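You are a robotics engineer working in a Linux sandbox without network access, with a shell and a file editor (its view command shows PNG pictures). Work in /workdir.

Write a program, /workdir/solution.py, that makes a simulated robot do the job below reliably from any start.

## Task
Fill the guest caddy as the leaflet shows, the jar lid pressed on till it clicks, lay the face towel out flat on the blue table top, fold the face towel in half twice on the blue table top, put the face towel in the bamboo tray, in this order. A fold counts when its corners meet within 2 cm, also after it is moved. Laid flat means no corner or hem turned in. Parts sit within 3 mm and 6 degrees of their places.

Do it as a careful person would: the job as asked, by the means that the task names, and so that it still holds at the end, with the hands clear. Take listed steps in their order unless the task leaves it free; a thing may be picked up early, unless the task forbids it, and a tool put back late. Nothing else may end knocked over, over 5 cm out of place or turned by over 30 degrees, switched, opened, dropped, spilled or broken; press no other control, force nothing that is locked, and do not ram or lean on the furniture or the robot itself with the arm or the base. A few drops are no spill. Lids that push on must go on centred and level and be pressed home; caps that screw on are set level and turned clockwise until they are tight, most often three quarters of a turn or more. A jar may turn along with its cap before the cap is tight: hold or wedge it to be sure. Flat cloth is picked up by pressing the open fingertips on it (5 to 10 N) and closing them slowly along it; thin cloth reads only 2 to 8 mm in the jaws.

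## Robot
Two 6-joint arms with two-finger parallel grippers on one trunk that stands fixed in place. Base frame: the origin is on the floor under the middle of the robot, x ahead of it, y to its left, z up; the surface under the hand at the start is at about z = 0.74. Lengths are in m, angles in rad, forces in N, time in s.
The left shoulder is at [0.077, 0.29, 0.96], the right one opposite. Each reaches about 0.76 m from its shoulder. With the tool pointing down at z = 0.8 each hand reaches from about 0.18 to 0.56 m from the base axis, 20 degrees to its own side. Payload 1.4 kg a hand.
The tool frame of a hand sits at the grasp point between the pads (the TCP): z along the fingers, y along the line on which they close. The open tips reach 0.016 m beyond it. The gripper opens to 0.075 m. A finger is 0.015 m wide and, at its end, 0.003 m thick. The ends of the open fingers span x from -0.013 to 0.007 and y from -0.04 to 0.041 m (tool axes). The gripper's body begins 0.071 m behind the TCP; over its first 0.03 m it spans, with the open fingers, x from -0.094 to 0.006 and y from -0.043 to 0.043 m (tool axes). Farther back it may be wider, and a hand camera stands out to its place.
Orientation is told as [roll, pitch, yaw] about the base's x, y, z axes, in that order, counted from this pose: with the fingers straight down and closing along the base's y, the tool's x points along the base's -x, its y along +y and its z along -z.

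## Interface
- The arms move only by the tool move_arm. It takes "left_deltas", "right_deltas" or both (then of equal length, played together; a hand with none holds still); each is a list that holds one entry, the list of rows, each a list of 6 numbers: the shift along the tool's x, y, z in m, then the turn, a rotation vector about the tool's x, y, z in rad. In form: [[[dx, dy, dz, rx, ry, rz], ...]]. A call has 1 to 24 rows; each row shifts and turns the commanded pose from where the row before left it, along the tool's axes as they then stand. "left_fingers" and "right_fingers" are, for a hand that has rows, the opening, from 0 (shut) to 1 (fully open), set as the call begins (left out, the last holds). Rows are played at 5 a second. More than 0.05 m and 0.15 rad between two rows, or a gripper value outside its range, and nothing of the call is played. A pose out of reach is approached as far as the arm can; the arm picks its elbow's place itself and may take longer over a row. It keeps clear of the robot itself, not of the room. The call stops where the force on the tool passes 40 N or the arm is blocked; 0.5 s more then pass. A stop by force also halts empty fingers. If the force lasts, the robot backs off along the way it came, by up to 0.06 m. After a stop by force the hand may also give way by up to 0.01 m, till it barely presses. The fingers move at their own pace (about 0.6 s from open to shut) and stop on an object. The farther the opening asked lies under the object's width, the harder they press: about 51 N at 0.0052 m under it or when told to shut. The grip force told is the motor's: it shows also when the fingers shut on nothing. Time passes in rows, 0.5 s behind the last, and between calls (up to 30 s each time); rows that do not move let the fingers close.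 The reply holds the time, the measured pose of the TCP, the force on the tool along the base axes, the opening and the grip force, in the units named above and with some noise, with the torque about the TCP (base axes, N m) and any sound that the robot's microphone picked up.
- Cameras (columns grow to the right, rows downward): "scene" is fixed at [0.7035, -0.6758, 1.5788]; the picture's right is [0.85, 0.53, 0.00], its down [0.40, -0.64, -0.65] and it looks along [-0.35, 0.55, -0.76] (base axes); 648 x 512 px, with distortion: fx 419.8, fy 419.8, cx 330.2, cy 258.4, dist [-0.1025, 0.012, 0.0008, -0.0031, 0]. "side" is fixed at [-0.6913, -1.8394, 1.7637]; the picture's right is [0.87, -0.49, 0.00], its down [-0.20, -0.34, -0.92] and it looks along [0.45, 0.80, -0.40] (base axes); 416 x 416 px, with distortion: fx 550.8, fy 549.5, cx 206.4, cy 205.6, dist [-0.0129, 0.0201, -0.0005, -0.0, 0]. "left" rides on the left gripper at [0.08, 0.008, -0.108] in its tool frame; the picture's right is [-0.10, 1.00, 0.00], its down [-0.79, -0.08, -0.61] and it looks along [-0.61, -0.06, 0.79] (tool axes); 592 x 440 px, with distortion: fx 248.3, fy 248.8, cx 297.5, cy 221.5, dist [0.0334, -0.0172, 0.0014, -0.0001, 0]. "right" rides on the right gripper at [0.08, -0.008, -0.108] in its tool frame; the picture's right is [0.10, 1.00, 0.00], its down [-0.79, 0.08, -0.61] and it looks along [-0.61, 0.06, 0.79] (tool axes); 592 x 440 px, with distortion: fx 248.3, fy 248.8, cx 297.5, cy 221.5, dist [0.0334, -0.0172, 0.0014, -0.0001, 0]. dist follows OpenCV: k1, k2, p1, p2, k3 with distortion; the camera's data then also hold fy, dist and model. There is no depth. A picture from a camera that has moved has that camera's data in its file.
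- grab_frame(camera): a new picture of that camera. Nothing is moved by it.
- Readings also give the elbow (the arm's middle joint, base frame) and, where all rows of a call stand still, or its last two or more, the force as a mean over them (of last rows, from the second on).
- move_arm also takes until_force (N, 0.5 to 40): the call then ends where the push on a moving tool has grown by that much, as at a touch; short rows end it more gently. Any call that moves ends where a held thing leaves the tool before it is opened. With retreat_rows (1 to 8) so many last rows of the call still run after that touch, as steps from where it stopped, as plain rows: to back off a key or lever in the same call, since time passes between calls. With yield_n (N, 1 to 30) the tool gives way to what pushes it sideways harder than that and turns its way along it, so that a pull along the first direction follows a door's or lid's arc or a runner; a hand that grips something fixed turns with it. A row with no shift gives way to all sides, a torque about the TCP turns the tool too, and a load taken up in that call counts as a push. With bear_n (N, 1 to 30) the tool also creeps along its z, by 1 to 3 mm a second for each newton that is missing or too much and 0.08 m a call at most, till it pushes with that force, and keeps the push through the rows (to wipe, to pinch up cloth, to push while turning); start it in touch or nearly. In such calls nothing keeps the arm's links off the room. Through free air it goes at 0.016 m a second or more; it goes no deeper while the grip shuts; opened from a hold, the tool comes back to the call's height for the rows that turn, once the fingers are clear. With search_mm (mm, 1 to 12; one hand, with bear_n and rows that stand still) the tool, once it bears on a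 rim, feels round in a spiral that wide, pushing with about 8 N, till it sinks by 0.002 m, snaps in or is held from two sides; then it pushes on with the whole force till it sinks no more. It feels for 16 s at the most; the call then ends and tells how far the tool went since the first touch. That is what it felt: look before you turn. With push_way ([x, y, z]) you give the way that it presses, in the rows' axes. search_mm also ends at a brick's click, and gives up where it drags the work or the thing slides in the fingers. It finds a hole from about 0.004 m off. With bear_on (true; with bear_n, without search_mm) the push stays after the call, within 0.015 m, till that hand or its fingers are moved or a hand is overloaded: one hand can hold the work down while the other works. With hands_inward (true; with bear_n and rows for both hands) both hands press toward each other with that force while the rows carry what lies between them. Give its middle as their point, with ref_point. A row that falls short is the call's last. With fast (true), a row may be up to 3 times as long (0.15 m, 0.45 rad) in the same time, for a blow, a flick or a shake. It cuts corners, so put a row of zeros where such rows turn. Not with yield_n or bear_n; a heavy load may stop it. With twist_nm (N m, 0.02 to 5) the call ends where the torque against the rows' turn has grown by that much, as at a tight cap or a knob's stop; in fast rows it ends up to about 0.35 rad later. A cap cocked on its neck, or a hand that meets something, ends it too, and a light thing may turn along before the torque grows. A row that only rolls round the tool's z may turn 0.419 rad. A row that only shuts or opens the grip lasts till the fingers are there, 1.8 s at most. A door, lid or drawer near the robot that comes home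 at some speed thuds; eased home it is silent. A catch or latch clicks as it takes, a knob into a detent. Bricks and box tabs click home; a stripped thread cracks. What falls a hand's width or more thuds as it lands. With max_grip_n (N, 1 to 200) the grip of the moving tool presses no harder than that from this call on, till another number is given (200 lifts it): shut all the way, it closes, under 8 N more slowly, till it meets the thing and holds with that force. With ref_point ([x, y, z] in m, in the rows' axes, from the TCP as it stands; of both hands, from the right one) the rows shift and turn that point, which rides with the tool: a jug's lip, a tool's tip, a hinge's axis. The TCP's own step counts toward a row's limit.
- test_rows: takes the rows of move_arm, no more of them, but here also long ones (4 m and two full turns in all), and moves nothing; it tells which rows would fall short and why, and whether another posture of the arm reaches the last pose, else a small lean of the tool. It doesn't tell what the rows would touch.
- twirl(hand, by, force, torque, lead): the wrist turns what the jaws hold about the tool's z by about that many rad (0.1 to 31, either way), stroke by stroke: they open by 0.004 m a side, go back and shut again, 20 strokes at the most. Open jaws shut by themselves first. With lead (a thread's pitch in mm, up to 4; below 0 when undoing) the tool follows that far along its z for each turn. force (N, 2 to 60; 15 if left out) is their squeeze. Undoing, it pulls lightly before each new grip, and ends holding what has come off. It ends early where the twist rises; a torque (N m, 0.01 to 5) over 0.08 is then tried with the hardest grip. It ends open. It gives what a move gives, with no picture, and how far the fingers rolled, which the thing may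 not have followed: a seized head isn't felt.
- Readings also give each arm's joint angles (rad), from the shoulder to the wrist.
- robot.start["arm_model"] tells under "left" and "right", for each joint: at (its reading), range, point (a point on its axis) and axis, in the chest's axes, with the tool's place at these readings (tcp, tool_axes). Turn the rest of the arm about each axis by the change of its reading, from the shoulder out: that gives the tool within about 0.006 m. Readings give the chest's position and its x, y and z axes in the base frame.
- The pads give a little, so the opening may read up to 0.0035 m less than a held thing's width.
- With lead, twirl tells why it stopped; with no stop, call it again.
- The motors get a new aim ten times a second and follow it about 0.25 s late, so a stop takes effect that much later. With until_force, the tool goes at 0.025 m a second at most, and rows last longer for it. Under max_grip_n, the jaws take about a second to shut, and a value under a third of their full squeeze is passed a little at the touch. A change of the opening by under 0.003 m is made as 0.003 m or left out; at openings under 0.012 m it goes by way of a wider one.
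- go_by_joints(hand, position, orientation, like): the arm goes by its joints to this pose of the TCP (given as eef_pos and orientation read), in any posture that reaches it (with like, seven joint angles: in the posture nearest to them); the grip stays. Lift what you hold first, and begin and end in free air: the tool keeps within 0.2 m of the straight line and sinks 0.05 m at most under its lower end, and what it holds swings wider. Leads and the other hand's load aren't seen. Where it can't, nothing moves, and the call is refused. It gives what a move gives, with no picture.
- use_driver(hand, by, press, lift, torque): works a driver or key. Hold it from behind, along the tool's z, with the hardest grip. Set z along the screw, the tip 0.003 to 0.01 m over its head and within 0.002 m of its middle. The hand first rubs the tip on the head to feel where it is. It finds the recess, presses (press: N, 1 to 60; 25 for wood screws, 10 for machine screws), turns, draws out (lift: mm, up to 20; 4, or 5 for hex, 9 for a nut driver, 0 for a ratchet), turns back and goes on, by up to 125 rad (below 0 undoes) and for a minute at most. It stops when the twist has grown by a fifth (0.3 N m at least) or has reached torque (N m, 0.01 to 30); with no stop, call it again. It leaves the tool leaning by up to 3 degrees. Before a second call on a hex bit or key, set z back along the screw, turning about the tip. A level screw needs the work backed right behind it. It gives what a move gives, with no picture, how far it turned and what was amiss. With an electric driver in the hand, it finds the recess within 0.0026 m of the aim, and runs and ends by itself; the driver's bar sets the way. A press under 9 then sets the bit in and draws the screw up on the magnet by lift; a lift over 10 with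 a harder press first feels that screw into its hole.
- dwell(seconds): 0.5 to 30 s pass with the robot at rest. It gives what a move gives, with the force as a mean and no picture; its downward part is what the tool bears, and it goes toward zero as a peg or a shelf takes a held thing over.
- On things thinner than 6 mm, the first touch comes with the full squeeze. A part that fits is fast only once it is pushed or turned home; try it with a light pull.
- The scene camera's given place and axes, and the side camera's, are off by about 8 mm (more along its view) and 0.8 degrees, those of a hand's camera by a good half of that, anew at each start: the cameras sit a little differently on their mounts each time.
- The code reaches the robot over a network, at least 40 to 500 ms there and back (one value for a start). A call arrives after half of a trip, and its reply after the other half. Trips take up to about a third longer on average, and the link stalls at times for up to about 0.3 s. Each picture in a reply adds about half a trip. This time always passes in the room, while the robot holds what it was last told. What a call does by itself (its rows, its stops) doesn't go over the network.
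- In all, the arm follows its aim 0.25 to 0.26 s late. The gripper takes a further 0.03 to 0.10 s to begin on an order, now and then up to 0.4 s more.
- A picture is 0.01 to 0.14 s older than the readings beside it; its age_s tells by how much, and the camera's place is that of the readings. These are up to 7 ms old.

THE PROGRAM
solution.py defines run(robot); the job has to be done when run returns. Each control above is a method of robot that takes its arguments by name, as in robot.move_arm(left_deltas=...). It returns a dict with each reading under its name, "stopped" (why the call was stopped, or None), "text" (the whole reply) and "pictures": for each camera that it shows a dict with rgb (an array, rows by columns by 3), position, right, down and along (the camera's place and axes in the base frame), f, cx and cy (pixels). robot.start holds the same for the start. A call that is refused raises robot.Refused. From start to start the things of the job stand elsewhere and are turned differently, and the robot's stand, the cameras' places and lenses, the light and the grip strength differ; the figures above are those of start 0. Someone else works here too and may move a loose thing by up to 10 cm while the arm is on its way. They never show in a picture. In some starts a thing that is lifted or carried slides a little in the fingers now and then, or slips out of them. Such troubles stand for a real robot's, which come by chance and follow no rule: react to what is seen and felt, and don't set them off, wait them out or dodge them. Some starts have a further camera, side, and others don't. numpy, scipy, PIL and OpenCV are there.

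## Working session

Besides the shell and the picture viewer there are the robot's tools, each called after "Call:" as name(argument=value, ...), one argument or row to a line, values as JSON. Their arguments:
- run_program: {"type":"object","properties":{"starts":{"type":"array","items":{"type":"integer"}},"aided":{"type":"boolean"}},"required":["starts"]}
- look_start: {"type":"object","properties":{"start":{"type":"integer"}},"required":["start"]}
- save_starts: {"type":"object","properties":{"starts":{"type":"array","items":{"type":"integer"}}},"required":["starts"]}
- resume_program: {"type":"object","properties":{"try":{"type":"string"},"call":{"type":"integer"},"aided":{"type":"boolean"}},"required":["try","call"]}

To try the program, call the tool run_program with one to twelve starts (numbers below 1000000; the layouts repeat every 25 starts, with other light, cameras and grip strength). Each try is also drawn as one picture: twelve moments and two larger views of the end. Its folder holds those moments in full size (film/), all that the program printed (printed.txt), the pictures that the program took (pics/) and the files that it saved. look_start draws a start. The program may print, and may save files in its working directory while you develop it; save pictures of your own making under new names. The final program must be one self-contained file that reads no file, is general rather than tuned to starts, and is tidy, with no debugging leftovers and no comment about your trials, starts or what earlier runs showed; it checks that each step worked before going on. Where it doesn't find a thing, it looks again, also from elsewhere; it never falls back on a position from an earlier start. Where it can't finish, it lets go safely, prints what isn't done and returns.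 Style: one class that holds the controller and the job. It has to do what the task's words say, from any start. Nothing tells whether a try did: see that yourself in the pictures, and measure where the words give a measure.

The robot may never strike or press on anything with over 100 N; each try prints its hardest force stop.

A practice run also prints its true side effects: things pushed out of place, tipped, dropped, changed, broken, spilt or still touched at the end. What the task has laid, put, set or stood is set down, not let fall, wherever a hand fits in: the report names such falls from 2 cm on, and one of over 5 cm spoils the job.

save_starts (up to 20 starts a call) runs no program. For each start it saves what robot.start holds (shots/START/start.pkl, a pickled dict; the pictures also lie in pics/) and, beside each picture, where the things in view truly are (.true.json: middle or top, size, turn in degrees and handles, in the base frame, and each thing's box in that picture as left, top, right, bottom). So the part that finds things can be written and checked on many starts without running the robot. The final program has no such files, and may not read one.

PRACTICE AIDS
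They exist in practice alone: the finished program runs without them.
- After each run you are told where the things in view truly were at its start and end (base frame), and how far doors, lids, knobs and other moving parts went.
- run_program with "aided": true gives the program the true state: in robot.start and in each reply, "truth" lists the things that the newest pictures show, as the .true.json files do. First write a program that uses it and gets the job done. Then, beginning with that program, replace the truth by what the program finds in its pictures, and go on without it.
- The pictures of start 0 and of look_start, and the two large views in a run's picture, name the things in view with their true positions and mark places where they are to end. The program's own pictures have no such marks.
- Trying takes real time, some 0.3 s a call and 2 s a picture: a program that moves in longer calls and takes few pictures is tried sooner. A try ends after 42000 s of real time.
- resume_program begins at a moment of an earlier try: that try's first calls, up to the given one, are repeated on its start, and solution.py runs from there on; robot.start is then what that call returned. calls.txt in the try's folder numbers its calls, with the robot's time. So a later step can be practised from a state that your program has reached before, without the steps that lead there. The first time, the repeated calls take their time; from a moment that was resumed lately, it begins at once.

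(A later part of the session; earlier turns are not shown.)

```bash
cd /workdir/dev; cat > x32.py <<'E'
# variants of both folds; after each second fold: carries from the table to the table
T_END = 950
RNG = [None]
def pick(*v): return v[RNG[0].integers(len(v))]
def true_w(J):
    c = tw(J); return 1.0 if c is None else norm(c[:, None, :2] - c[:, :2]).max()
class Again(Exception): pass
_see2 = GuestCaddyJob.see_towel
def see_towel(J, *a):
    if _T[0] > T_END + 130 * (STEP[0] in ('f1', 'f2', 'tray')): raise SystemError('limit')
    return _see2(J, *a)
_scoop = GuestCaddyJob.scoop
F2 = dict(along=0.05)
def scoop(J, corner, inward, along, layers):
    if layers == 2: along = F2['along'] * unit(along)
    r = _scoop(J, corner, inward, along, layers); log('BITE', im([r[1] @ inward, r[1] @ turned_left(inward)]), 'pitch', r[0][1]); return r
def layer_gap(J, q, lie): return np.array([0.0 if true_w(J) < .045 else 1.0, 0.0])
_nc = neat_corners
def neat_corners(cloth, lie, slack=0.0):
    return _nc(cloth, lie, slack + ({id(FLAT): 0.001, id(HALF): 0.004}.get(id(lie), 0.016) if inspect.stack()[1].function == 'do_towel' else 0.0))
S2 = dict(S0=(SCOOPS[2], 0.017), S4=(((.066, .18, .024, .006), (.045, .31, .038, .007), (.026, .52, .049, .0065), (0, .52, .056, .008)), 0.032))
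_f1, _f2, _slip = GuestCaddyJob.fold_once, GuestCaddyJob.fold_again, GuestCaddyJob.let_slip
WIPE = [0]
def fold_once(J, *a):
    WIPE[0] = pick(0, 1, 1); log('VARIANT slant', 'wipe%d' % WIPE[0]); return _f1(J, *a)
def let_slip(J, outwards, opening=0.03):
    if STEP[0] != 'f1' or not WIPE[0] or len(outwards) < 2: return _slip(J, outwards, opening)
    back = unit(outwards['left'] + outwards['right'])
    J.grip(dict.fromkeys(outwards, 0.014), rows=2)
    J.carry({h: [at(J.tip(h)[:2] + far * back, TABLE + z) for far, z in ((0.01, 0.011), (0.035, 0.009), (0.045, 0.025), (0.05, 0.07))] for h in HANDS},
            {h: J.attitude(h) for h in HANDS}, 0.007)
def fold_again(J, *a):
    global SHORT
    F2['along'] = pick(0.025, 0.025, 0.05); name = pick(*S2); SCOOPS[2], SHORT = S2[name]
    log('VARIANT short', '...%s/%d' % (name, F2['along'] * 1000)); return _f2(J, *a)
def diag_scoop(J, corner, inward):
    hand, stages = 'right', [(o, r, d + 0.006, h) for o, r, d, h in SCOOPS[4]]
    opening, roll, depth, height = stages[0]
    spot = J.spot(hand, [Record(xy=corner, inward=inward)], at(corner + depth * inward, TABLE + height), heading(inward) - np.pi / 2, roll, opening, but=["tray"])
    if spot is None: raise Trouble("no way to take the towel's edge")
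    J.park("left")
    J.sight({hand: spot}, partial(square_corner, z=TABLE + 0.014), OPENING)
    J.press_on({hand: pose_of(spot)}, opening, 7.0, 0.028)
    corner = spot.corners[0].xy
    for opening, roll, depth, height in stages[1:]:
        pose = tip_at(at(corner + depth * inward, TABLE + height), tool_axes(*spot.attitude[:2], roll))
        q = reach(J.true_arm(hand), *pose)[0]
        way = q + J.give(hand, q, -7.0 * UP) - J.aims[hand]
        stop = J.play({hand: J.aims[hand] + np.outer([0.5, 1.0, 1.0] if opening else [0.4, 0.8, 1.0, 1.0, 1.0], way)}, {hand: opening}, max_grip_n=50.0)
        if stop and SLIPPED not in stop: break
    rel(J, 'tray.s1')
    if stop or not J.holds_cloth(hand, 4):
        J.let_slip({hand: -depth * inward}, 0.056); raise Trouble(stop or "missed a layer of the towel")
    return spot.attitude[:2], J.tip(hand)[:2] - corner
def shift_quarter(J, q, square, family, along, roll, drag):
    hand = 'right'
    def frame(left):
        ahead = -turned_left(left)
        return (left, -ahead) if family == 'open' else (unit(left - ahead), unit(-left - ahead))
    inward, way = frame(leftwards(q))
    (yaw, pitch), grip = J.scoop(q[2], inward, along * way, 4) if family == 'open' else diag_scoop(J, q[2], inward)
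    bite, beside = grip @ inward, grip @ way
    ahead, left = np.eye(2)
    goal = [max(J.table_edge() + 0.065, 0.34), max(J.things['tray'].p[1] + 0.185, -0.3)] + 0.15 * np.array([left, 0 * left, ahead, ahead + left])
    inward2, way2 = frame(left)
    hanging, end = (0.15 + max(0, 0.3 * (0.075 - along)) if family == 'open' else 0.212) - bite, goal[2] + bite * inward2 + beside * way2
    J.carry({hand: [J.tip(hand) + at(far * inward, height) for far, height in ((0.02, 0.06), (0.07, hanging + 0.01), (0.09, hanging + 0.06))]},
            {hand: np.array([yaw, pitch, 0.22])}, 0.015)
    def lead(stations, roll, step, **options):
        if not J.holds_cloth(hand, 4): raise Trouble("a layer of the towel has slipped out")
        J.carry({hand: [at(end + (share * hanging + more) * inward2, TABLE + height - 0.005) for share, more, height in stations]},
                {hand: np.array([heading(inward2) - np.pi / 2, pitch, roll])}, step, **options)
    lead([(1, drag, hanging + 0.06)], 0.3, 0.02, rest=3)
    lead([(1, drag, hanging + 0.03), (0.75, drag, 0.92 * hanging), (0.28, drag * 0.9, 0.48 * hanging), (0.08, drag * 0.4, 0.035), (0.0, 0.0, 0.027)], roll, 0.012)
    J.let_slip({hand: -0.04 * inward2}, 0.055)
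    return goal
def put_in_tray(J, q, square):
    for n in range(3):
        family, along = pick(('open', 0.025), ('open', 0.04), ('open', 0.06), ('diag', 0.0))
        v = dict(family=family, along=along, roll=pick(0.3, 0.5), drag=0.015)
        STEP[:] = 'tray', 0; log('CARRY', n, 'a%d' % (along * 1000), v)
        try: q = shift_quarter(J, q, square, **v)
        except Trouble as e:
            log('TROUBLE carry', e); J.put_cloth_down(square)
        rel(J, 'carry.end')
        cloth = J.see_towel(q, QUARTER.level); q = _nc(cloth, QUARTER, 0.025)
        if q is None or true_w(J) > 0.04: break
    STEP[:] = 'tug', 0
    with suppress(Trouble): J.shake_out(cloth, J.towel_place(), cloth.middle + [-0.1, 0.1], DEEP)
    raise Again
for _n in ('see_towel', 'put_in_tray', 'layer_gap', 'scoop', 'fold_once', 'fold_again', 'let_slip'): setattr(GuestCaddyJob, _n, globals()[_n])
def main(robot):
    n = start_number(robot); LIMIT[0] = 100; RNG[0] = np.random.default_rng(n)
    J = towel_job(robot)
    while True:
        with suppress(Again): J.do_towel()
run = tapped(main)
E
cat t_d30.py; cat build.sh; cat lib.py | head -60
```

```text
from t_dry import *
src=open('x30.py').read(); G=GuestCaddyJob.scoop.__globals__
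exec(src[src.index('TAKES ='):src.index('def put_in_tray')],G)
for s in [1,6,15]:
    J=full_job(s); dry(J); sq=J.towel_place(); pts=sq; print(s,'front %.3f'%J.table_front,'near',sq[0],sq[1])
    def mk(fam,take,roll):
        def f(q,sq):
            G['SCOOPS'][4]=G['TAKES'][take]; return G['shift_quarter'](J,q,sq,fam,.075,roll,.04)
        f.__name__=fam+take; return f
    for f in (J.fold_once,J.fold_again,*[mk(a,b,.8) for a in ('closed','near','open') for b in ('T2',)]):
        J.notes=[];J.step=0;J.gap=1;J.rows_n=0;t0=time.time()
        try: old=pts; pts=f(pts,sq); pts=np.roll(pts,-np.argmin(pts@[1,-1]),0)
        except Trouble as e: J.notes.append('TROUBLE %s'%e)
        print('   ',f.__name__[:9],' '.join(J.notes),'gap %.3f rows %d cpu %.1f'%(J.gap,J.rows_n,time.time()-t0),(pts[1]*1000).round())
        J.park('left','right')
#!/bin/bash
# usage: build.sh [experiment files...]; with none: the clean solution
cd /workdir
if [ $# -eq 0 ]; then cat src/*.py > solution.py; else cat src/*.py dev/harness.py "$@" > solution.py; fi
python -m py_compile solution.py && wc -l solution.py
import glob,sys,pickle,json,os,time
sys.path.insert(0,'/workdir/dev')
open('/tmp/all.py','w').write(''.join(open(_f).read() for _f in sorted(glob.glob('/workdir/src/*.py'))))
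exec(compile(open('/tmp/all.py').read(),'/tmp/all.py','exec'))
from cam import load, truth
from montage import montage
np.set_printoptions(precision=2,suppress=True,linewidth=200)
NAMES={'soap dish':'dish','guest soap':'soap','balm jar':'jar','jar lid':'lid','lotion bottle':'bottle','tooth mug':'mug','guest caddy':'caddy','bamboo tray':'tray','leaflet':'leaflet'}
def rpy(o): return Rotation.from_euler('xyz',o).as_matrix()@DOWN
def bgr(v): return np.ascontiguousarray(np.clip(v['rgb'] if isinstance(v,dict) else v.rgb,0,255).astype(np.uint8)[...,::-1])
def true_pose(t):
    return np.array([t['centre'][0],t['centre'][1],t['foot_top_z'][0]]),yawed(np.radians(t['yaw']+90))
def big(v,s=3): return cv2.resize(bgr(v),None,fx=s,fy=s,interpolation=cv2.INTER_CUBIC)
def dots(o,uv,s=3,col=(0,0,255),r=1):
    for a in np.reshape(uv,(-1,2)):
        if np.abs(a).max()<5000: cv2.circle(o,tuple(((a+0.5)*s-0.5).round().astype(int).tolist()),r,col,-1)

def log(*a): print(*a)
def run_log(r):
    D=pickle.load(open(glob.glob(f'/workdir/runs/{r}/log.pkl')[0],'rb'))
    for n,kw,rr in D['calls']:
        for p in (rr.get('pictures') or {}).values(): p['rgb']=cv2.imdecode(p['rgb'],1)
    return D
class Fake:
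    def __init__(s,start): s.start=start
    def grab_frame(s,camera): return s.r
    def dwell(s,seconds): return s.reading
def replay(r,upto=None):
    "yields (call number, job, view, reply) for each hand picture"
    D=run_log(r); rb=Fake(D['start']); J=GuestCaddyJob(rb)
    for i,(n,kw,rr) in enumerate(D['calls'][:upto]):
        if n=='grab_frame':
            if kw['camera'] in HANDS: rb.r=rr; yield i+1,J,J.look(kw['camera']),rr
        elif 'left_eef_pos' in rr: J.reading=rr
def top(views,c,half=0.25,z=0.744,s=1000):
    g=np.moveaxis(np.mgrid[c[0]+half:c[0]-half:-1/s,c[1]+half:c[1]-half:-1/s],0,-1)
    ims=[sample(v.rgb,project(v,np.dstack([g,np.full(g.shape[:2],z)]))) for v in views]
    o=np.ascontiguousarray(np.max(ims,0).astype(np.uint8)[...,::-1])
    return o,(lambda p:((np.array(c[:2])+half-np.array(p)[...,:2])*s)[...,::-1])
def towel_truth(rr): return next((t for t in rr.get('truth') or [] if t['name']=='face towel'),None)
def draw_cloth(views,cl,t=None,half=0.22):
    o,px=top(views,cl.middle,half)
    dots(o,px(cl.points[cl.seen][::4]),1,(0,255,0),0); dots(o,px(cl.points[~cl.seen][::4]),1,(0,0,255),1)
    for c in cloth_corners(cl):
        cv2.line(o,tuple(px(c.xy).astype(int).tolist()),tuple(px(c.xy+.03*c.inward).astype(int).tolist()),(255,0,0),2); cv2.putText(o,'%.1f'%c.doubt,tuple((px(c.xy-.01*c.inward)+[-20,0]).astype(int).tolist()),0,.4,(120,0,0),1)
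    H=sorted(hems(cl),key=lambda h:h.doubt)[:2]
    for k,h in enumerate(H):
        a,b=[px(e.xy).astype(int) for e in h.ends]; cv2.line(o,tuple(a.tolist()),tuple(b.tolist()),(255,0,255),2-k); cv2.putText(o,'%.1f'%h.doubt,tuple(((a+b)//2).tolist()),0,.5,(0,0,0),2)
    if t:
        for i,c in enumerate(t['own_corners']): dots(o,px(c),1,(0,0,255),3); cv2.putText(o,str(i),tuple((px(c)+4).astype(int).tolist()),0,.5,(0,0,255),1)
    return o
def layout(s):
    T={}
    for k in (s%25+25,s%25):
        if k<40: T.update(truth(k))
    return T
class Replayer:
    "feeds a run's logged replies to the present code, whatever it asks; stops at the first call of another kind"
    Refused=RuntimeError
    def __init__(s,r): s.D=run_log(r); s.start=s.D['start']; s.i=0
```

```bash
cd /workdir/dev; cat t_dry.py; cat > t_d32.py <<'E'
from t_dry import *
src=open('x32.py').read(); G=GuestCaddyJob.scoop.__globals__
G['rel']=lambda *a:None
exec(src[src.index('def diag_scoop'):src.index('def put_in_tray')],G)
for s in [1,6,15]:
    J=full_job(s); dry(J); sq=J.towel_place(); pts=sq; print(s,'front %.3f'%J.table_front,'near',sq[0],sq[1])
    def mk(fam,along):
        def f(q,sq): return G['shift_quarter'](J,q,sq,fam,along,.5,.015)
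        f.__name__=fam; return f
    for f in (J.fold_once,J.fold_again,mk('diag',0.),mk('open',.025),mk('diag',0.)):
        J.notes=[];J.step=0;J.gap=1;J.rows_n=0;t0=time.time()
        try: old=pts; pts=f(pts,sq); pts=np.roll(pts,-np.argmin(pts@[1,-1]),0)
        except Trouble as e: J.notes.append('TROUBLE %s'%e)
        print('   ',f.__name__[:9],' '.join(J.notes),'gap %.3f rows %d cpu %.1f'%(J.gap,J.rows_n,time.time()-t0),(pts[1]*1000).round())
        J.park('left','right')
E
python t_d32.py
```

```text
from t_flip import *
import traceback
def dry(J):
    "perfect kinematic tracking; notes leans and gaps"
    J.reading=dict(J.reading); J.notes=[]; J.gap=1; J.rows_n=0
    def play(aims,fingers=None,**o):
        for i in range(len(next(iter(aims.values())))):
            for h,a in aims.items(): J.aims[h]=np.array(a[i])
            J.gap=min(J.gap,arms_gap(J.arms,J.aims,.03)); J.rows_n+=1
        for h in aims:
            q=J.aims[h]; p,ax=forward(J.arms[h],q)[:2]
            J.reading[h+'_eef_pos']=p; J.reading[h+'_orientation']=Rotation.from_matrix(ax@DOWN).as_euler('xyz')
            full=np.array(J.reading[h+'_joint angles'],float); full[J.arms[h].used]=q; J.reading[h+'_joint angles']=full
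        for h,w in (fingers or {}).items(): J.reading[h+'_opening']=max(w,.004)
    J.play=play; J.holds_cloth=lambda *a:True; J.look=lambda h:Record(landmarks=['tray','caddy']); J.give=lambda h,q,f:np.zeros(6)
    al=J.aloft
    def aloft(h,tips,atts):
        r=al(h,tips,atts); lean=max(norm(rotvec(a@tool_axes(*t).T)) for (p,a),t in zip(r,atts))
        bad=sum(not J.reaches(h,p,opening=.01) for p in r)
        if lean>.05 or bad: J.notes.append('%s%d:%.1f%s'%(h[0],J.step,lean,'!%d'%bad if bad else ''))
        J.step+=1; return r
    J.aloft=aloft
    lp=J.let_slip
    def ls(o,*a): J.notes.append("[%s]"%" ".join("%.2f"%J.attitude(h)[2] for h in o)); return lp(o,*a)
    J.let_slip=ls
    sp=J.spot
    def spot(h,*a,**k):
        r=sp(h,*a,**k); J.notes.append('%s p%s'%(h[0],r and r.attitude[1])); return r
    J.spot=spot
import lib
LAG[:]=0
square_corner=lambda v,c,z=0:c.xy
GuestCaddyJob.scoop.__globals__['square_corner']=square_corner
GuestCaddyJob.scoop.__globals__['top_corner']=lambda v,c,z:c.xy
if __name__=='__main__':
  for s in [int(a) for a in sys.argv[1:]] or [1,2,3,5,7,12,14,17,18,19,21,22]:
    J=full_job(s); dry(J); sq=J.towel_place(); pts=sq; print(s,'front %.3f'%J.table_front,'near',sq[0],sq[1])
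    gap=lambda q,s:(J.layer_gap(q,QUARTER),q)[1]
    for f in (J.fold_once,J.fold_again,J.put_in_tray,lambda q,s:(J.layer_gap(q,STORED),q)[1]):
        J.notes=[];J.step=0;J.gap=1;J.rows_n=0;t0=time.time()
        try: old=pts; pts=f(pts,sq); pts=np.roll(pts,-np.argmin(pts@[1,-1]),0)
        except Trouble as e: J.notes.append('TROUBLE %s'%e)
        print('   ',f.__name__[:9],' '.join(J.notes),'gap %.3f rows %d cpu %.1f'%(J.gap,J.rows_n,time.time()-t0))
        if 'TROUBLE' in ''.join(J.notes): break
        J.park('left','right')
1 front 0.255 near [0.29 0.  ] [ 0.29 -0.29]
    fold_once l p0.3 r p0.3 l p0.3 r p0.3 l2:0.3 r7:0.2 [0.70 -0.50] r9:0.1 gap 0.048 rows 87 cpu 1.9 [ 316. -320.]
    fold_agai r p0.15 r p0.15 [0.75] gap 0.300 rows 67 cpu 1.2 [ 316. -320.]
    diag r p0.0 r p0.0 r1:0.1 [0.50] r4:0.2 gap 0.390 rows 90 cpu 1.5 [ 340. -285.]
    open r p0.0 r p0.0 [0.50] gap 0.438 rows 78 cpu 1.2 [ 340. -285.]
    diag r p0.0 r p0.0 r1:0.1 [0.50] r4:0.2 gap 0.390 rows 89 cpu 1.5 [ 340. -285.]
6 front 0.205 near [0.23 0.15] [ 0.23 -0.15]
    fold_once l p0.3 r p0.3 l p0.3 r p0.3 r3:0.3 [0.70 -0.70] l8:0.1 gap 0.087 rows 95 cpu 2.2 [ 403. -192.]
    fold_agai r p0.45 r p0.45 [0.75] gap 0.163 rows 71 cpu 1.5 [ 403. -192.]
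    diag r p0.3 r p0.3 r1:0.1 [0.50] gap 0.271 rows 94 cpu 1.7 [ 340. -135.]
    open r p0.0 r p0.0 r1:0.2 r2:0.2 [0.50] gap 0.319 rows 81 cpu 1.4 [ 340. -135.]
    diag r p0.0 r p0.0 r1:0.2 r2:0.1 r3:0.1 [0.47] r4:0.1 gap 0.257 rows 91 cpu 1.6 [ 340. -135.]
15 front 0.155 near [0.28 0.11] [ 0.28 -0.18]
    fold_once l pNone l pNone l pNone l pNone l pNone l pNone l pNone l pNone l p0.3 r p0.3 l p0.3 r p0.3 r3:0.3 [0.70 -0.70] l8:0.1 gap 0.067 rows 93 cpu 2.2 [ 403. -192.]
    fold_agai r p0.45 r p0.45 [0.85] gap 0.163 rows 71 cpu 1.6 [ 403. -192.]
    diag r p0.3 r p0.3 r1:0.1 [0.50] gap 0.271 rows 94 cpu 1.7 [ 340. -135.]
    open r p0.0 r p0.0 r1:0.2 r2:0.2 [0.50] gap 0.319 rows 81 cpu 1.4 [ 340. -135.]
    diag r p0.0 r p0.0 r1:0.2 r2:0.1 r3:0.1 [0.47] r4:0.1 gap 0.257 rows 91 cpu 1.6 [ 340. -135.]
```

```bash
cd /workdir; dev/build.sh dev/spy.py dev/xw.py dev/x32.py
```

```text
2776 solution.py
```

Call:
run_program(
  starts=[556,581,590,606,615,631,640,656,665,681,690,701],
  aided=true,
)

```text
start 556: the program ran to its end; ended at 1032 s after 545 calls; force stops 0; side effects: none; picture: runs/079_start556/film.png
truly, at the start (base frame, m): tooth mug middle [0.426, 0.554, 0.782], turned 162.0 degrees; balm jar middle [0.328, 0.45, 0.767], turned 18.0 degrees; soap dish middle [0.294, 0.345, 0.753], turned 9.0 degrees; lotion bottle middle [0.255, 0.212, 0.784], turned -48.0 degrees; guest soap middle [0.258, 0.562, 0.751], turned 3.0 degrees; jar lid middle [0.385, 0.342, 0.747], turned -173.0 degrees; face towel middle [0.525, -0.006, 0.761], its own corners [[0.555, 0.11, 0.743], [0.57, -0.038, 0.743], [0.578, -0.097, 0.748], [0.406, 0.057, 0.749]], 33% lying open; blue table top top [0.58, 0.03, 0.74], turned -90.0 degrees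; bamboo tray top [0.405, -0.32, 0.745], turned -90.0 degrees; bamboo tray middle [0.405, -0.32, 0.751], turned -90.0 degrees; guest caddy middle [0.48, 0.34, 0.751], turned -90.0 degrees
truly, at the end (base frame, m): tooth mug middle [0.426, 0.554, 0.782], turned 162.0 degrees; balm jar middle [0.328, 0.45, 0.767], turned 18.0 degrees; soap dish middle [0.294, 0.345, 0.753], turned 9.0 degrees; lotion bottle middle [0.255, 0.212, 0.784], turned -48.0 degrees; guest soap middle [0.258, 0.562, 0.751], turned 3.0 degrees; jar lid middle [0.385, 0.342, 0.747], turned -173.0 degrees; face towel middle [0.388, -0.072, 0.756], its own corners [[0.5, 0.077, 0.743], [0.385, -0.099, 0.745], [0.371, -0.16, 0.798], [0.478, -0.048, 0.754]], 36% lying open; blue table top top [0.58, 0.03, 0.74], turned -90.0 degrees; bamboo tray top [0.405, -0.32, 0.745], turned -90.0 degrees; bamboo tray middle [0.405, -0.32, 0.751], turned -90.0 degrees; guest caddy middle [0.48, 0.34, 0.751], turned -90.0 degrees; leaflet middle [0.671, 0.308, 0.873], turned -93.0 degrees
                                            ^^^^^^^^^^^^^^^^^^^^^^^^^^
SystemError: limit

start 581: the program ran to its end; ended at 952 s after 469 calls; force stops 0; side effects: none; picture: runs/079_start581/film.png
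truly, at the start (base frame, m): tooth mug middle [0.426, 0.554, 0.782], turned 162.0 degrees; balm jar middle [0.328, 0.45, 0.767], turned 18.0 degrees; soap dish middle [0.294, 0.345, 0.753], turned 9.0 degrees; lotion bottle middle [0.255, 0.212, 0.784], turned -48.0 degrees; guest soap middle [0.258, 0.562, 0.751], turned 3.0 degrees; jar lid middle [0.385, 0.342, 0.747], turned -173.0 degrees; face towel middle [0.525, -0.006, 0.761], its own corners [[0.555, 0.11, 0.743], [0.57, -0.038, 0.743], [0.578, -0.097, 0.748], [0.406, 0.057, 0.749]], 33% lying open; blue table top top [0.58, 0.03, 0.74], turned -90.0 degrees; bamboo tray top [0.405, -0.32, 0.745], turned -90.0 degrees; bamboo tray middle [0.405, -0.32, 0.751], turned -90.0 degrees; guest caddy middle [0.48, 0.34, 0.751], turned -90.0 degrees
truly, at the end (base frame, m): tooth mug middle [0.426, 0.554, 0.782], turned 162.0 degrees; balm jar middle [0.328, 0.45, 0.767], turned 18.0 degrees; soap dish middle [0.294, 0.345, 0.753], turned 9.0 degrees; lotion bottle middle [0.255, 0.212, 0.784], turned -48.0 degrees; guest soap middle [0.258, 0.562, 0.751], turned 3.0 degrees; jar lid middle [0.385, 0.342, 0.747], turned -173.0 degrees; face towel middle [0.324, -0.067, 0.755], its own corners [[0.449, 0.016, 0.743], [0.456, -0.008, 0.76], [0.306, -0.094, 0.778], [0.339, -0.066, 0.759]], 32% lying open; blue table top top [0.58, 0.03, 0.74], turned -90.0 degrees; bamboo tray top [0.405, -0.32, 0.745], turned -90.0 degrees; bamboo tray middle [0.405, -0.32, 0.751], turned -90.0 degrees; guest caddy middle [0.48, 0.34, 0.751], turned -90.0 degrees; leaflet middle [0.671, 0.308, 0.873], turned -93.0 degrees
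Towel: left hand out of reach, approached as far as the arm can
Towel: the towel is not where it was seen
                                            ^^^^^^^^^^^^^^^^^^^^^^^^^^
SystemError: limit

start 590: the program ran to its end; ended at 1070 s after 519 calls; force stops 0; side effects: none; picture: runs/079_start590/film.png
truly, at the start (base frame, m): tooth mug middle [0.229, 0.433, 0.782], turned -3.0 degrees; balm jar middle [0.325, 0.409, 0.767], turned -77.0 degrees; soap dish middle [0.297, 0.264, 0.753], turned -113.0 degrees; lotion bottle middle [0.22, 0.306, 0.784], turned -90.0 degrees; guest soap middle [0.224, 0.524, 0.751], turned -160.0 degrees; jar lid middle [0.389, 0.57, 0.747], turned -75.0 degrees; face towel middle [0.419, 0.001, 0.76], its own corners [[0.451, 0.113, 0.743], [0.476, -0.032, 0.743], [0.484, -0.084, 0.749], [0.282, 0.04, 0.748]], 35% lying open; blue table top top [0.53, 0.03, 0.74], turned -90.0 degrees; bamboo tray top [0.355, -0.32, 0.745], turned -90.0 degrees; guest caddy middle [0.43, 0.34, 0.751], turned -90.0 degrees; bamboo tray middle [0.355, -0.32, 0.751], turned -90.0 degrees
truly, at the end (base frame, m): tooth mug middle [0.229, 0.433, 0.782], turned -3.0 degrees; balm jar middle [0.325, 0.409, 0.767], turned -77.0 degrees; soap dish middle [0.297, 0.264, 0.753], turned -113.0 degrees; lotion bottle middle [0.22, 0.306, 0.784], turned -90.0 degrees; guest soap middle [0.224, 0.524, 0.751], turned -160.0 degrees; jar lid middle [0.389, 0.57, 0.747], turned -75.0 degrees; face towel middle [0.372, -0.117, 0.758], its own corners [[0.434, -0.212, 0.743], [0.425, -0.178, 0.758], [0.427, -0.163, 0.743], [0.436, -0.17, 0.747]], 25% lying open; blue table top top [0.53, 0.03, 0.74], turned -90.0 degrees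; bamboo tray top [0.353, -0.322, 0.745], turned -90.0 degrees; bamboo tray middle [0.353, -0.322, 0.751], turned -90.0 degrees; guest caddy middle [0.43, 0.34, 0.751], turned -90.0 degrees; leaflet middle [0.688, 0.349, 0.873], turned -107.0 degrees
                                            ^^^^^^^^^^^^^^^^^^^^^^^^^^
SystemError: limit

start 606: the program ran to its end; ended at 1003 s after 464 calls; force stops 0; side effects: none; picture: runs/079_start606/film.png
truly, at the start (base frame, m): tooth mug middle [0.426, 0.554, 0.782], turned 162.0 degrees; balm jar middle [0.328, 0.45, 0.767], turned 18.0 degrees; soap dish middle [0.294, 0.345, 0.753], turned 9.0 degrees; lotion bottle middle [0.255, 0.212, 0.784], turned -48.0 degrees; guest soap middle [0.258, 0.562, 0.751], turned 3.0 degrees; jar lid middle [0.385, 0.342, 0.747], turned -173.0 degrees; face towel middle [0.525, -0.006, 0.761], its own corners [[0.555, 0.11, 0.743], [0.57, -0.038, 0.743], [0.578, -0.097, 0.748], [0.406, 0.057, 0.749]], 33% lying open; bamboo tray top [0.405, -0.32, 0.745], turned -90.0 degrees; guest caddy middle [0.48, 0.34, 0.751], turned -90.0 degrees; bamboo tray middle [0.405, -0.32, 0.751], turned -90.0 degrees; leaflet middle [0.671, 0.308, 0.873], turned -93.0 degrees
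truly, at the end (base frame, m): tooth mug middle [0.426, 0.554, 0.782], turned 162.0 degrees; balm jar middle [0.328, 0.45, 0.767], turned 18.0 degrees; soap dish middle [0.294, 0.345, 0.753], turned 9.0 degrees; lotion bottle middle [0.255, 0.212, 0.784], turned -48.0 degrees; guest soap middle [0.258, 0.562, 0.751], turned 3.0 degrees; jar lid middle [0.385, 0.342, 0.747], turned -173.0 degrees; face towel middle [0.328, -0.032, 0.753], its own corners [[0.302, -0.021, 0.791], [0.294, -0.21, 0.743], [0.212, -0.02, 0.743], [0.271, 0.136, 0.747]], 49% lying open; blue table top top [0.58, 0.03, 0.74], turned -90.0 degrees; bamboo tray top [0.405, -0.32, 0.745], turned -90.0 degrees; bamboo tray middle [0.405, -0.32, 0.751], turned -90.0 degrees; guest caddy middle [0.48, 0.34, 0.751], turned -90.0 degrees
Towel: stopped in row 13 (left hand): the held thing left the tool; the commanded pose is now the measured one
                                            ^^^^^^^^^^^^^^^^^^^^^^^^^^
SystemError: limit

start 615: the program ran to its end; ended at 962 s after 524 calls; force stops 0; side effects: none; picture: runs/079_start615/film.png
truly, at the start (base frame, m): tooth mug middle [0.229, 0.432, 0.782], turned -3.0 degrees; balm jar middle [0.325, 0.409, 0.767], turned -77.0 degrees; soap dish middle [0.297, 0.264, 0.753], turned -113.0 degrees; lotion bottle middle [0.22, 0.306, 0.784], turned -90.0 degrees; guest soap middle [0.224, 0.524, 0.751], turned -160.0 degrees; jar lid middle [0.39, 0.57, 0.747], turned -75.0 degrees; face towel middle [0.419, 0.001, 0.76], its own corners [[0.451, 0.113, 0.743], [0.476, -0.032, 0.743], [0.484, -0.084, 0.749], [0.282, 0.04, 0.748]], 35% lying open; blue table top top [0.53, 0.03, 0.74], turned -90.0 degrees;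 bamboo tray top [0.355, -0.32, 0.745], turned -90.0 degrees; guest caddy middle [0.43, 0.34, 0.751], turned -90.0 degrees; bamboo tray middle [0.355, -0.32, 0.751], turned -90.0 degrees
truly, at the end (base frame, m): tooth mug middle [0.229, 0.432, 0.782], turned -3.0 degrees; balm jar middle [0.325, 0.409, 0.767], turned -77.0 degrees; soap dish middle [0.297, 0.264, 0.753], turned -113.0 degrees; lotion bottle middle [0.22, 0.306, 0.784], turned -90.0 degrees; guest soap middle [0.224, 0.524, 0.751], turned -160.0 degrees; jar lid middle [0.39, 0.57, 0.747], turned -75.0 degrees; face towel middle [0.379, -0.103, 0.758], its own corners [[0.413, -0.173, 0.766], [0.474, 0.028, 0.744], [0.443, -0.122, 0.755], [0.435, -0.173, 0.75]], 33% lying open; blue table top top [0.53, 0.03, 0.74], turned -90.0 degrees; bamboo tray top [0.355, -0.32, 0.745], turned -90.0 degrees; bamboo tray middle [0.355, -0.32, 0.751], turned -90.0 degrees; guest caddy middle [0.43, 0.34, 0.751], turned -90.0 degrees; leaflet middle [0.688, 0.348, 0.873], turned -107.0 degrees
Towel: the towel is too close to the tray's rim
                                            ^^^^^^^^^^^^^^^^^^^^^^^^^^
SystemError: limit

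start 631: the program ran to its end; ended at 1109 s after 569 calls; force stops 0; side effects: none; picture: runs/079_start631/film.png
truly, at the start (base frame, m): tooth mug middle [0.426, 0.553, 0.782], turned 162.0 degrees; balm jar middle [0.328, 0.45, 0.767], turned 18.0 degrees; soap dish middle [0.294, 0.345, 0.753], turned 9.0 degrees; lotion bottle middle [0.255, 0.212, 0.784], turned -48.0 degrees; guest soap middle [0.259, 0.562, 0.751], turned 3.0 degrees; jar lid middle [0.385, 0.342, 0.747], turned -173.0 degrees; face towel middle [0.525, -0.006, 0.761], its own corners [[0.555, 0.11, 0.743], [0.57, -0.038, 0.743], [0.578, -0.097, 0.748], [0.406, 0.057, 0.749]], 33% lying open; blue table top top [0.58, 0.03, 0.74], turned -90.0 degrees; bamboo tray top [0.405, -0.32, 0.745], turned -90.0 degrees; bamboo tray middle [0.405, -0.32, 0.751], turned -90.0 degrees; guest caddy middle [0.48, 0.34, 0.751], turned -90.0 degrees
truly, at the end (base frame, m): tooth mug middle [0.426, 0.553, 0.782], turned 162.0 degrees; balm jar middle [0.328, 0.45, 0.767], turned 18.0 degrees; soap dish middle [0.294, 0.345, 0.753], turned 9.0 degrees; lotion bottle middle [0.255, 0.212, 0.784], turned -48.0 degrees; guest soap middle [0.259, 0.562, 0.751], turned 3.0 degrees; jar lid middle [0.385, 0.342, 0.747], turned -173.0 degrees; face towel middle [0.381, -0.05, 0.755], its own corners [[0.481, 0.023, 0.743], [0.384, 0.065, 0.779], [0.367, -0.163, 0.776], [0.41, 0.003, 0.756]], 33% lying open; blue table top top [0.58, 0.03, 0.74], turned -90.0 degrees; bamboo tray top [0.405, -0.32, 0.745], turned -90.0 degrees; bamboo tray middle [0.405, -0.32, 0.751], turned -90.0 degrees; guest caddy middle [0.48, 0.34, 0.751], turned -90.0 degrees; leaflet middle [0.671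, 0.307, 0.873], turned -93.0 degrees
Towel: missed a layer of the towel
                                            ^^^^^^^^^^^^^^^^^^^^^^^^^^
SystemError: limit

start 640: the program ran to its end; ended at 1016 s after 422 calls; force stops 0; side effects: none; picture: runs/079_start640/film.png
truly, at the start (base frame, m): tooth mug middle [0.229, 0.433, 0.782], turned -3.0 degrees; balm jar middle [0.325, 0.409, 0.767], turned -77.0 degrees; soap dish middle [0.297, 0.264, 0.753], turned -113.0 degrees; lotion bottle middle [0.22, 0.306, 0.784], turned -90.0 degrees; guest soap middle [0.224, 0.524, 0.751], turned -160.0 degrees; jar lid middle [0.389, 0.57, 0.747], turned -75.0 degrees; face towel middle [0.419, 0.001, 0.76], its own corners [[0.451, 0.113, 0.743], [0.476, -0.032, 0.743], [0.484, -0.084, 0.749], [0.282, 0.04, 0.748]], 35% lying open; blue table top top [0.53, 0.03, 0.74], turned -90.0 degrees; bamboo tray top [0.355, -0.32, 0.745], turned -90.0 degrees; guest caddy middle [0.43, 0.34, 0.751], turned -90.0 degrees; leaflet middle [0.688, 0.349, 0.873], turned -107.0 degrees; bamboo tray middle [0.355, -0.32, 0.751], turned -90.0 degrees
truly, at the end (base frame, m): tooth mug middle [0.229, 0.433, 0.782], turned -3.0 degrees; balm jar middle [0.325, 0.409, 0.767], turned -77.0 degrees; soap dish middle [0.297, 0.264, 0.753], turned -113.0 degrees; lotion bottle middle [0.22, 0.306, 0.784], turned -90.0 degrees; guest soap middle [0.224, 0.524, 0.751], turned -160.0 degrees; jar lid middle [0.389, 0.57, 0.747], turned -75.0 degrees; face towel middle [0.414, -0.041, 0.743], its own corners [[0.592, 0.069, 0.743], [0.305, 0.124, 0.754], [0.232, -0.144, 0.743], [0.513, -0.219, 0.745]], 99% lying open; blue table top top [0.53, 0.03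, 0.74], turned -90.0 degrees; bamboo tray top [0.355, -0.32, 0.745], turned -90.0 degrees; bamboo tray middle [0.355, -0.32, 0.751], turned -90.0 degrees; guest caddy middle [0.43, 0.34, 0.751], turned -90.0 degrees
                                            ^^^^^^^^^^^^^^^^^^^^^^^^^^
SystemError: limit

start 656: the program ran to its end; ended at 1005 s after 510 calls; force stops 0; side effects: none; picture: runs/079_start656/film.png
truly, at the start (base frame, m): tooth mug middle [0.426, 0.554, 0.782], turned 162.0 degrees; balm jar middle [0.328, 0.45, 0.767], turned 18.0 degrees; soap dish middle [0.294, 0.345, 0.753], turned 9.0 degrees; lotion bottle middle [0.255, 0.212, 0.784], turned -48.0 degrees; guest soap middle [0.258, 0.562, 0.751], turned 3.0 degrees; jar lid middle [0.385, 0.342, 0.747], turned -173.0 degrees; face towel middle [0.525, -0.006, 0.761], its own corners [[0.555, 0.11, 0.743], [0.57, -0.038, 0.743], [0.578, -0.097, 0.748], [0.406, 0.057, 0.749]], 33% lying open; blue table top top [0.58, 0.03, 0.74], turned -90.0 degrees; bamboo tray top [0.405, -0.32, 0.745], turned -90.0 degrees; bamboo tray middle [0.405, -0.32, 0.751], turned -90.0 degrees; guest caddy middle [0.48, 0.34, 0.751], turned -90.0 degrees
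truly, at the end (base frame, m): tooth mug middle [0.426, 0.554, 0.782], turned 162.0 degrees; balm jar middle [0.328, 0.45, 0.767], turned 18.0 degrees; soap dish middle [0.294, 0.345, 0.753], turned 9.0 degrees; lotion bottle middle [0.255, 0.212, 0.784], turned -48.0 degrees; guest soap middle [0.258, 0.562, 0.751], turned 3.0 degrees; jar lid middle [0.385, 0.342, 0.747], turned -173.0 degrees; face towel middle [0.322, -0.047, 0.751], its own corners [[0.246, 0.114, 0.743], [0.333, -0.163, 0.752], [0.395, -0.075, 0.775], [0.359, 0.066, 0.753]], 42% lying open; blue table top top [0.58, 0.03, 0.74], turned -90.0 degrees; bamboo tray top [0.405, -0.32, 0.745], turned -90.0 degrees; bamboo tray middle [0.405, -0.32, 0.751], turned -90.0 degrees; guest caddy middle [0.48, 0.34, 0.751], turned -90.0 degrees
Towel: the towel is not where it was seen
Towel: left hand out of reach, approached as far as the arm can
                                            ^^^^^^^^^^^^^^^^^^^^^^^^^^
SystemError: limit

start 665: the program ran to its end; ended at 1039 s after 470 calls; force stops 0; side effects: none; picture: runs/079_start665/film.png
truly, at the start (base frame, m): tooth mug middle [0.229, 0.433, 0.782], turned -3.0 degrees; balm jar middle [0.325, 0.409, 0.767], turned -77.0 degrees; soap dish middle [0.297, 0.264, 0.753], turned -113.0 degrees; lotion bottle middle [0.22, 0.306, 0.784], turned -90.0 degrees; guest soap middle [0.224, 0.524, 0.751], turned -160.0 degrees; jar lid middle [0.389, 0.57, 0.747], turned -75.0 degrees; face towel middle [0.419, 0.001, 0.76], its own corners [[0.451, 0.113, 0.743], [0.476, -0.032, 0.743], [0.484, -0.084, 0.749], [0.282, 0.04, 0.748]], 35% lying open; blue table top top [0.53, 0.03, 0.74], turned -90.0 degrees; bamboo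 tray top [0.355, -0.32, 0.745], turned -90.0 degrees; guest caddy middle [0.43, 0.34, 0.751], turned -90.0 degrees; bamboo tray middle [0.355, -0.32, 0.751], turned -90.0 degrees
truly, at the end (base frame, m): tooth mug middle [0.229, 0.433, 0.782], turned -3.0 degrees; balm jar middle [0.325, 0.409, 0.767], turned -77.0 degrees; soap dish middle [0.297, 0.264, 0.753], turned -113.0 degrees; lotion bottle middle [0.22, 0.306, 0.784], turned -90.0 degrees; guest soap middle [0.224, 0.524, 0.751], turned -160.0 degrees; jar lid middle [0.389, 0.57, 0.747], turned -75.0 degrees; face towel middle [0.432, -0.054, 0.757], its own corners [[0.439, -0.185, 0.747], [0.54, -0.001, 0.75], [0.506, 0.092, 0.758], [0.483, -0.1, 0.743]], 38% lying open; blue table top top [0.53, 0.03, 0.74], turned -90.0 degrees; bamboo tray top [0.355, -0.32, 0.745], turned -90.0 degrees; bamboo tray middle [0.355, -0.32, 0.751], turned -90.0 degrees; guest caddy middle [0.43, 0.34, 0.751], turned -90.0 degrees; leaflet middle [0.692, 0.343, 0.873], turned -105.0 degrees
                                            ^^^^^^^^^^^^^^^^^^^^^^^^^^
SystemError: limit

start 681: the program ran to its end; ended at 997 s after 505 calls; force stops 0; side effects: none; picture: runs/079_start681/film.png
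truly, at the start (base frame, m): tooth mug middle [0.426, 0.554, 0.782], turned 162.0 degrees; balm jar middle [0.328, 0.45, 0.767], turned 18.0 degrees; soap dish middle [0.294, 0.345, 0.753], turned 9.0 degrees; lotion bottle middle [0.255, 0.212, 0.784], turned -48.0 degrees; guest soap middle [0.258, 0.562, 0.751], turned 3.0 degrees; jar lid middle [0.385, 0.342, 0.747], turned -173.0 degrees; face towel middle [0.525, -0.006, 0.761], its own corners [[0.555, 0.11, 0.743], [0.57, -0.038, 0.743], [0.578, -0.097, 0.748], [0.406, 0.057, 0.749]], 33% lying open; blue table top top [0.58, 0.03, 0.74], turned -90.0 degrees; bamboo tray top [0.405, -0.32, 0.745], turned -90.0 degrees; bamboo tray middle [0.405, -0.32, 0.751], turned -90.0 degrees; guest caddy middle [0.48, 0.34, 0.751], turned -90.0 degrees
truly, at the end (base frame, m): tooth mug middle [0.426, 0.554, 0.782], turned 162.0 degrees; balm jar middle [0.328, 0.45, 0.767], turned 18.0 degrees; soap dish middle [0.294, 0.345, 0.753], turned 9.0 degrees; lotion bottle middle [0.255, 0.212, 0.784], turned -48.0 degrees; guest soap middle [0.258, 0.562, 0.751], turned 3.0 degrees; jar lid middle [0.385, 0.342, 0.747], turned -173.0 degrees; face towel middle [0.354, -0.031, 0.745], its own corners [[0.521, -0.154, 0.743], [0.445, 0.13, 0.755], [0.222, 0.111, 0.752], [0.233, -0.17, 0.76]], 86% lying open; blue table top top [0.58, 0.03, 0.74], turned -90.0 degrees; bamboo tray top [0.405, -0.32, 0.745], turned -90.0 degrees; bamboo tray middle [0.405, -0.32, 0.751], turned -90.0 degrees; guest caddy middle [0.48, 0.34, 0.751], turned -90.0 degrees
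                                            ^^^^^^^^^^^^^^^^^^^^^^^^^^
SystemError: limit

start 690: the program ran to its end; ended at 1089 s after 565 calls; force stops 0; side effects: none; picture: runs/079_start690/film.png
truly, at the start (base frame, m): tooth mug middle [0.229, 0.433, 0.782], turned -3.0 degrees; balm jar middle [0.325, 0.409, 0.767], turned -77.0 degrees; soap dish middle [0.297, 0.264, 0.753], turned -113.0 degrees; lotion bottle middle [0.22, 0.306, 0.784], turned -90.0 degrees; guest soap middle [0.224, 0.524, 0.751], turned -160.0 degrees; jar lid middle [0.389, 0.57, 0.747], turned -75.0 degrees; face towel middle [0.419, 0.001, 0.76], its own corners [[0.451, 0.113, 0.743], [0.476, -0.032, 0.743], [0.484, -0.084, 0.749], [0.282, 0.04, 0.748]], 35% lying open; blue table top top [0.53, 0.03, 0.74], turned -90.0 degrees; bamboo tray top [0.355, -0.32, 0.745], turned -90.0 degrees; guest caddy middle [0.43, 0.34, 0.751], turned -90.0 degrees; bamboo tray middle [0.355, -0.32, 0.751], turned -90.0 degrees
truly, at the end (base frame, m): tooth mug middle [0.229, 0.433, 0.782], turned -3.0 degrees; balm jar middle [0.325, 0.409, 0.767], turned -77.0 degrees; soap dish middle [0.297, 0.264, 0.753], turned -113.0 degrees; lotion bottle middle [0.22, 0.306, 0.784], turned -90.0 degrees; guest soap middle [0.224, 0.524, 0.751], turned -160.0 degrees; jar lid middle [0.389, 0.57, 0.747], turned -75.0 degrees; face towel middle [0.424, -0.05, 0.761], its own corners [[0.477, -0.132, 0.743], [0.481, -0.145, 0.751], [0.483, -0.13, 0.759], [0.455, -0.097, 0.742]], 25% lying open; blue table top top [0.53, 0.03, 0.74], turned -90.0 degrees; bamboo tray top [0.355, -0.32, 0.745], turned -90.0 degrees; bamboo tray middle [0.355, -0.32, 0.751], turned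 -90.0 degrees; guest caddy middle [0.43, 0.34, 0.751], turned -90.0 degrees; leaflet middle [0.688, 0.349, 0.873], turned -107.0 degrees; glazed planter middle [0.785, -0.44, 0.825], turned -90.0 degrees
                                            ^^^^^^^^^^^^^^^^^^^^^^^^^^
SystemError: limit

start 701: the program ran to its end; ended at 1045 s after 497 calls; force stops 0; side effects: none; picture: runs/079_start701/film.png
truly, at the start (base frame, m): tooth mug middle [0.414, 0.314, 0.782], turned -97.0 degrees; balm jar middle [0.3, 0.327, 0.767], turned -106.0 degrees; soap dish middle [0.385, 0.088, 0.753], turned -152.0 degrees; lotion bottle middle [0.445, 0.168, 0.784], turned -90.0 degrees; guest soap middle [0.39, 0.394, 0.751], turned -112.0 degrees; jar lid middle [0.341, 0.194, 0.747], turned -49.0 degrees; face towel middle [0.512, -0.199, 0.762], its own corners [[0.58, -0.107, 0.743], [0.553, -0.245, 0.743], [0.546, -0.296, 0.744], [0.394, -0.121, 0.749]], 31% lying open; blue table top top [0.63, -0.12, 0.74], turned -90.0 degrees; bamboo tray top [0.455, -0.47, 0.745], turned -90.0 degrees; guest caddy middle [0.53, 0.19, 0.751], turned -90.0 degrees
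truly, at the end (base frame, m): tooth mug middle [0.414, 0.314, 0.782], turned -97.0 degrees; balm jar middle [0.3, 0.327, 0.767], turned -106.0 degrees; soap dish middle [0.385, 0.088, 0.753], turned -152.0 degrees; lotion bottle middle [0.445, 0.168, 0.784], turned -90.0 degrees; guest soap middle [0.39, 0.394, 0.751], turned -112.0 degrees; jar lid middle [0.341, 0.194, 0.747], turned -49.0 degrees; face towel middle [0.429, -0.147, 0.754], its own corners [[0.508, 0.008, 0.743], [0.507, -0.2, 0.743], [0.392, -0.327, 0.76], [0.54, -0.12, 0.743]], 41% lying open; blue table top top [0.63, -0.12, 0.74], turned -90.0 degrees; bamboo tray top [0.455, -0.47, 0.745], turned -90.0 degrees; bamboo tray middle [0.455, -0.47, 0.751], turned -90.0 degrees; guest caddy middle [0.53, 0.19, 0.751], turned -90.0 degrees
                                            ^^^^^^^^^^^^^^^^^^^^^^^^^^
SystemError: limit
```

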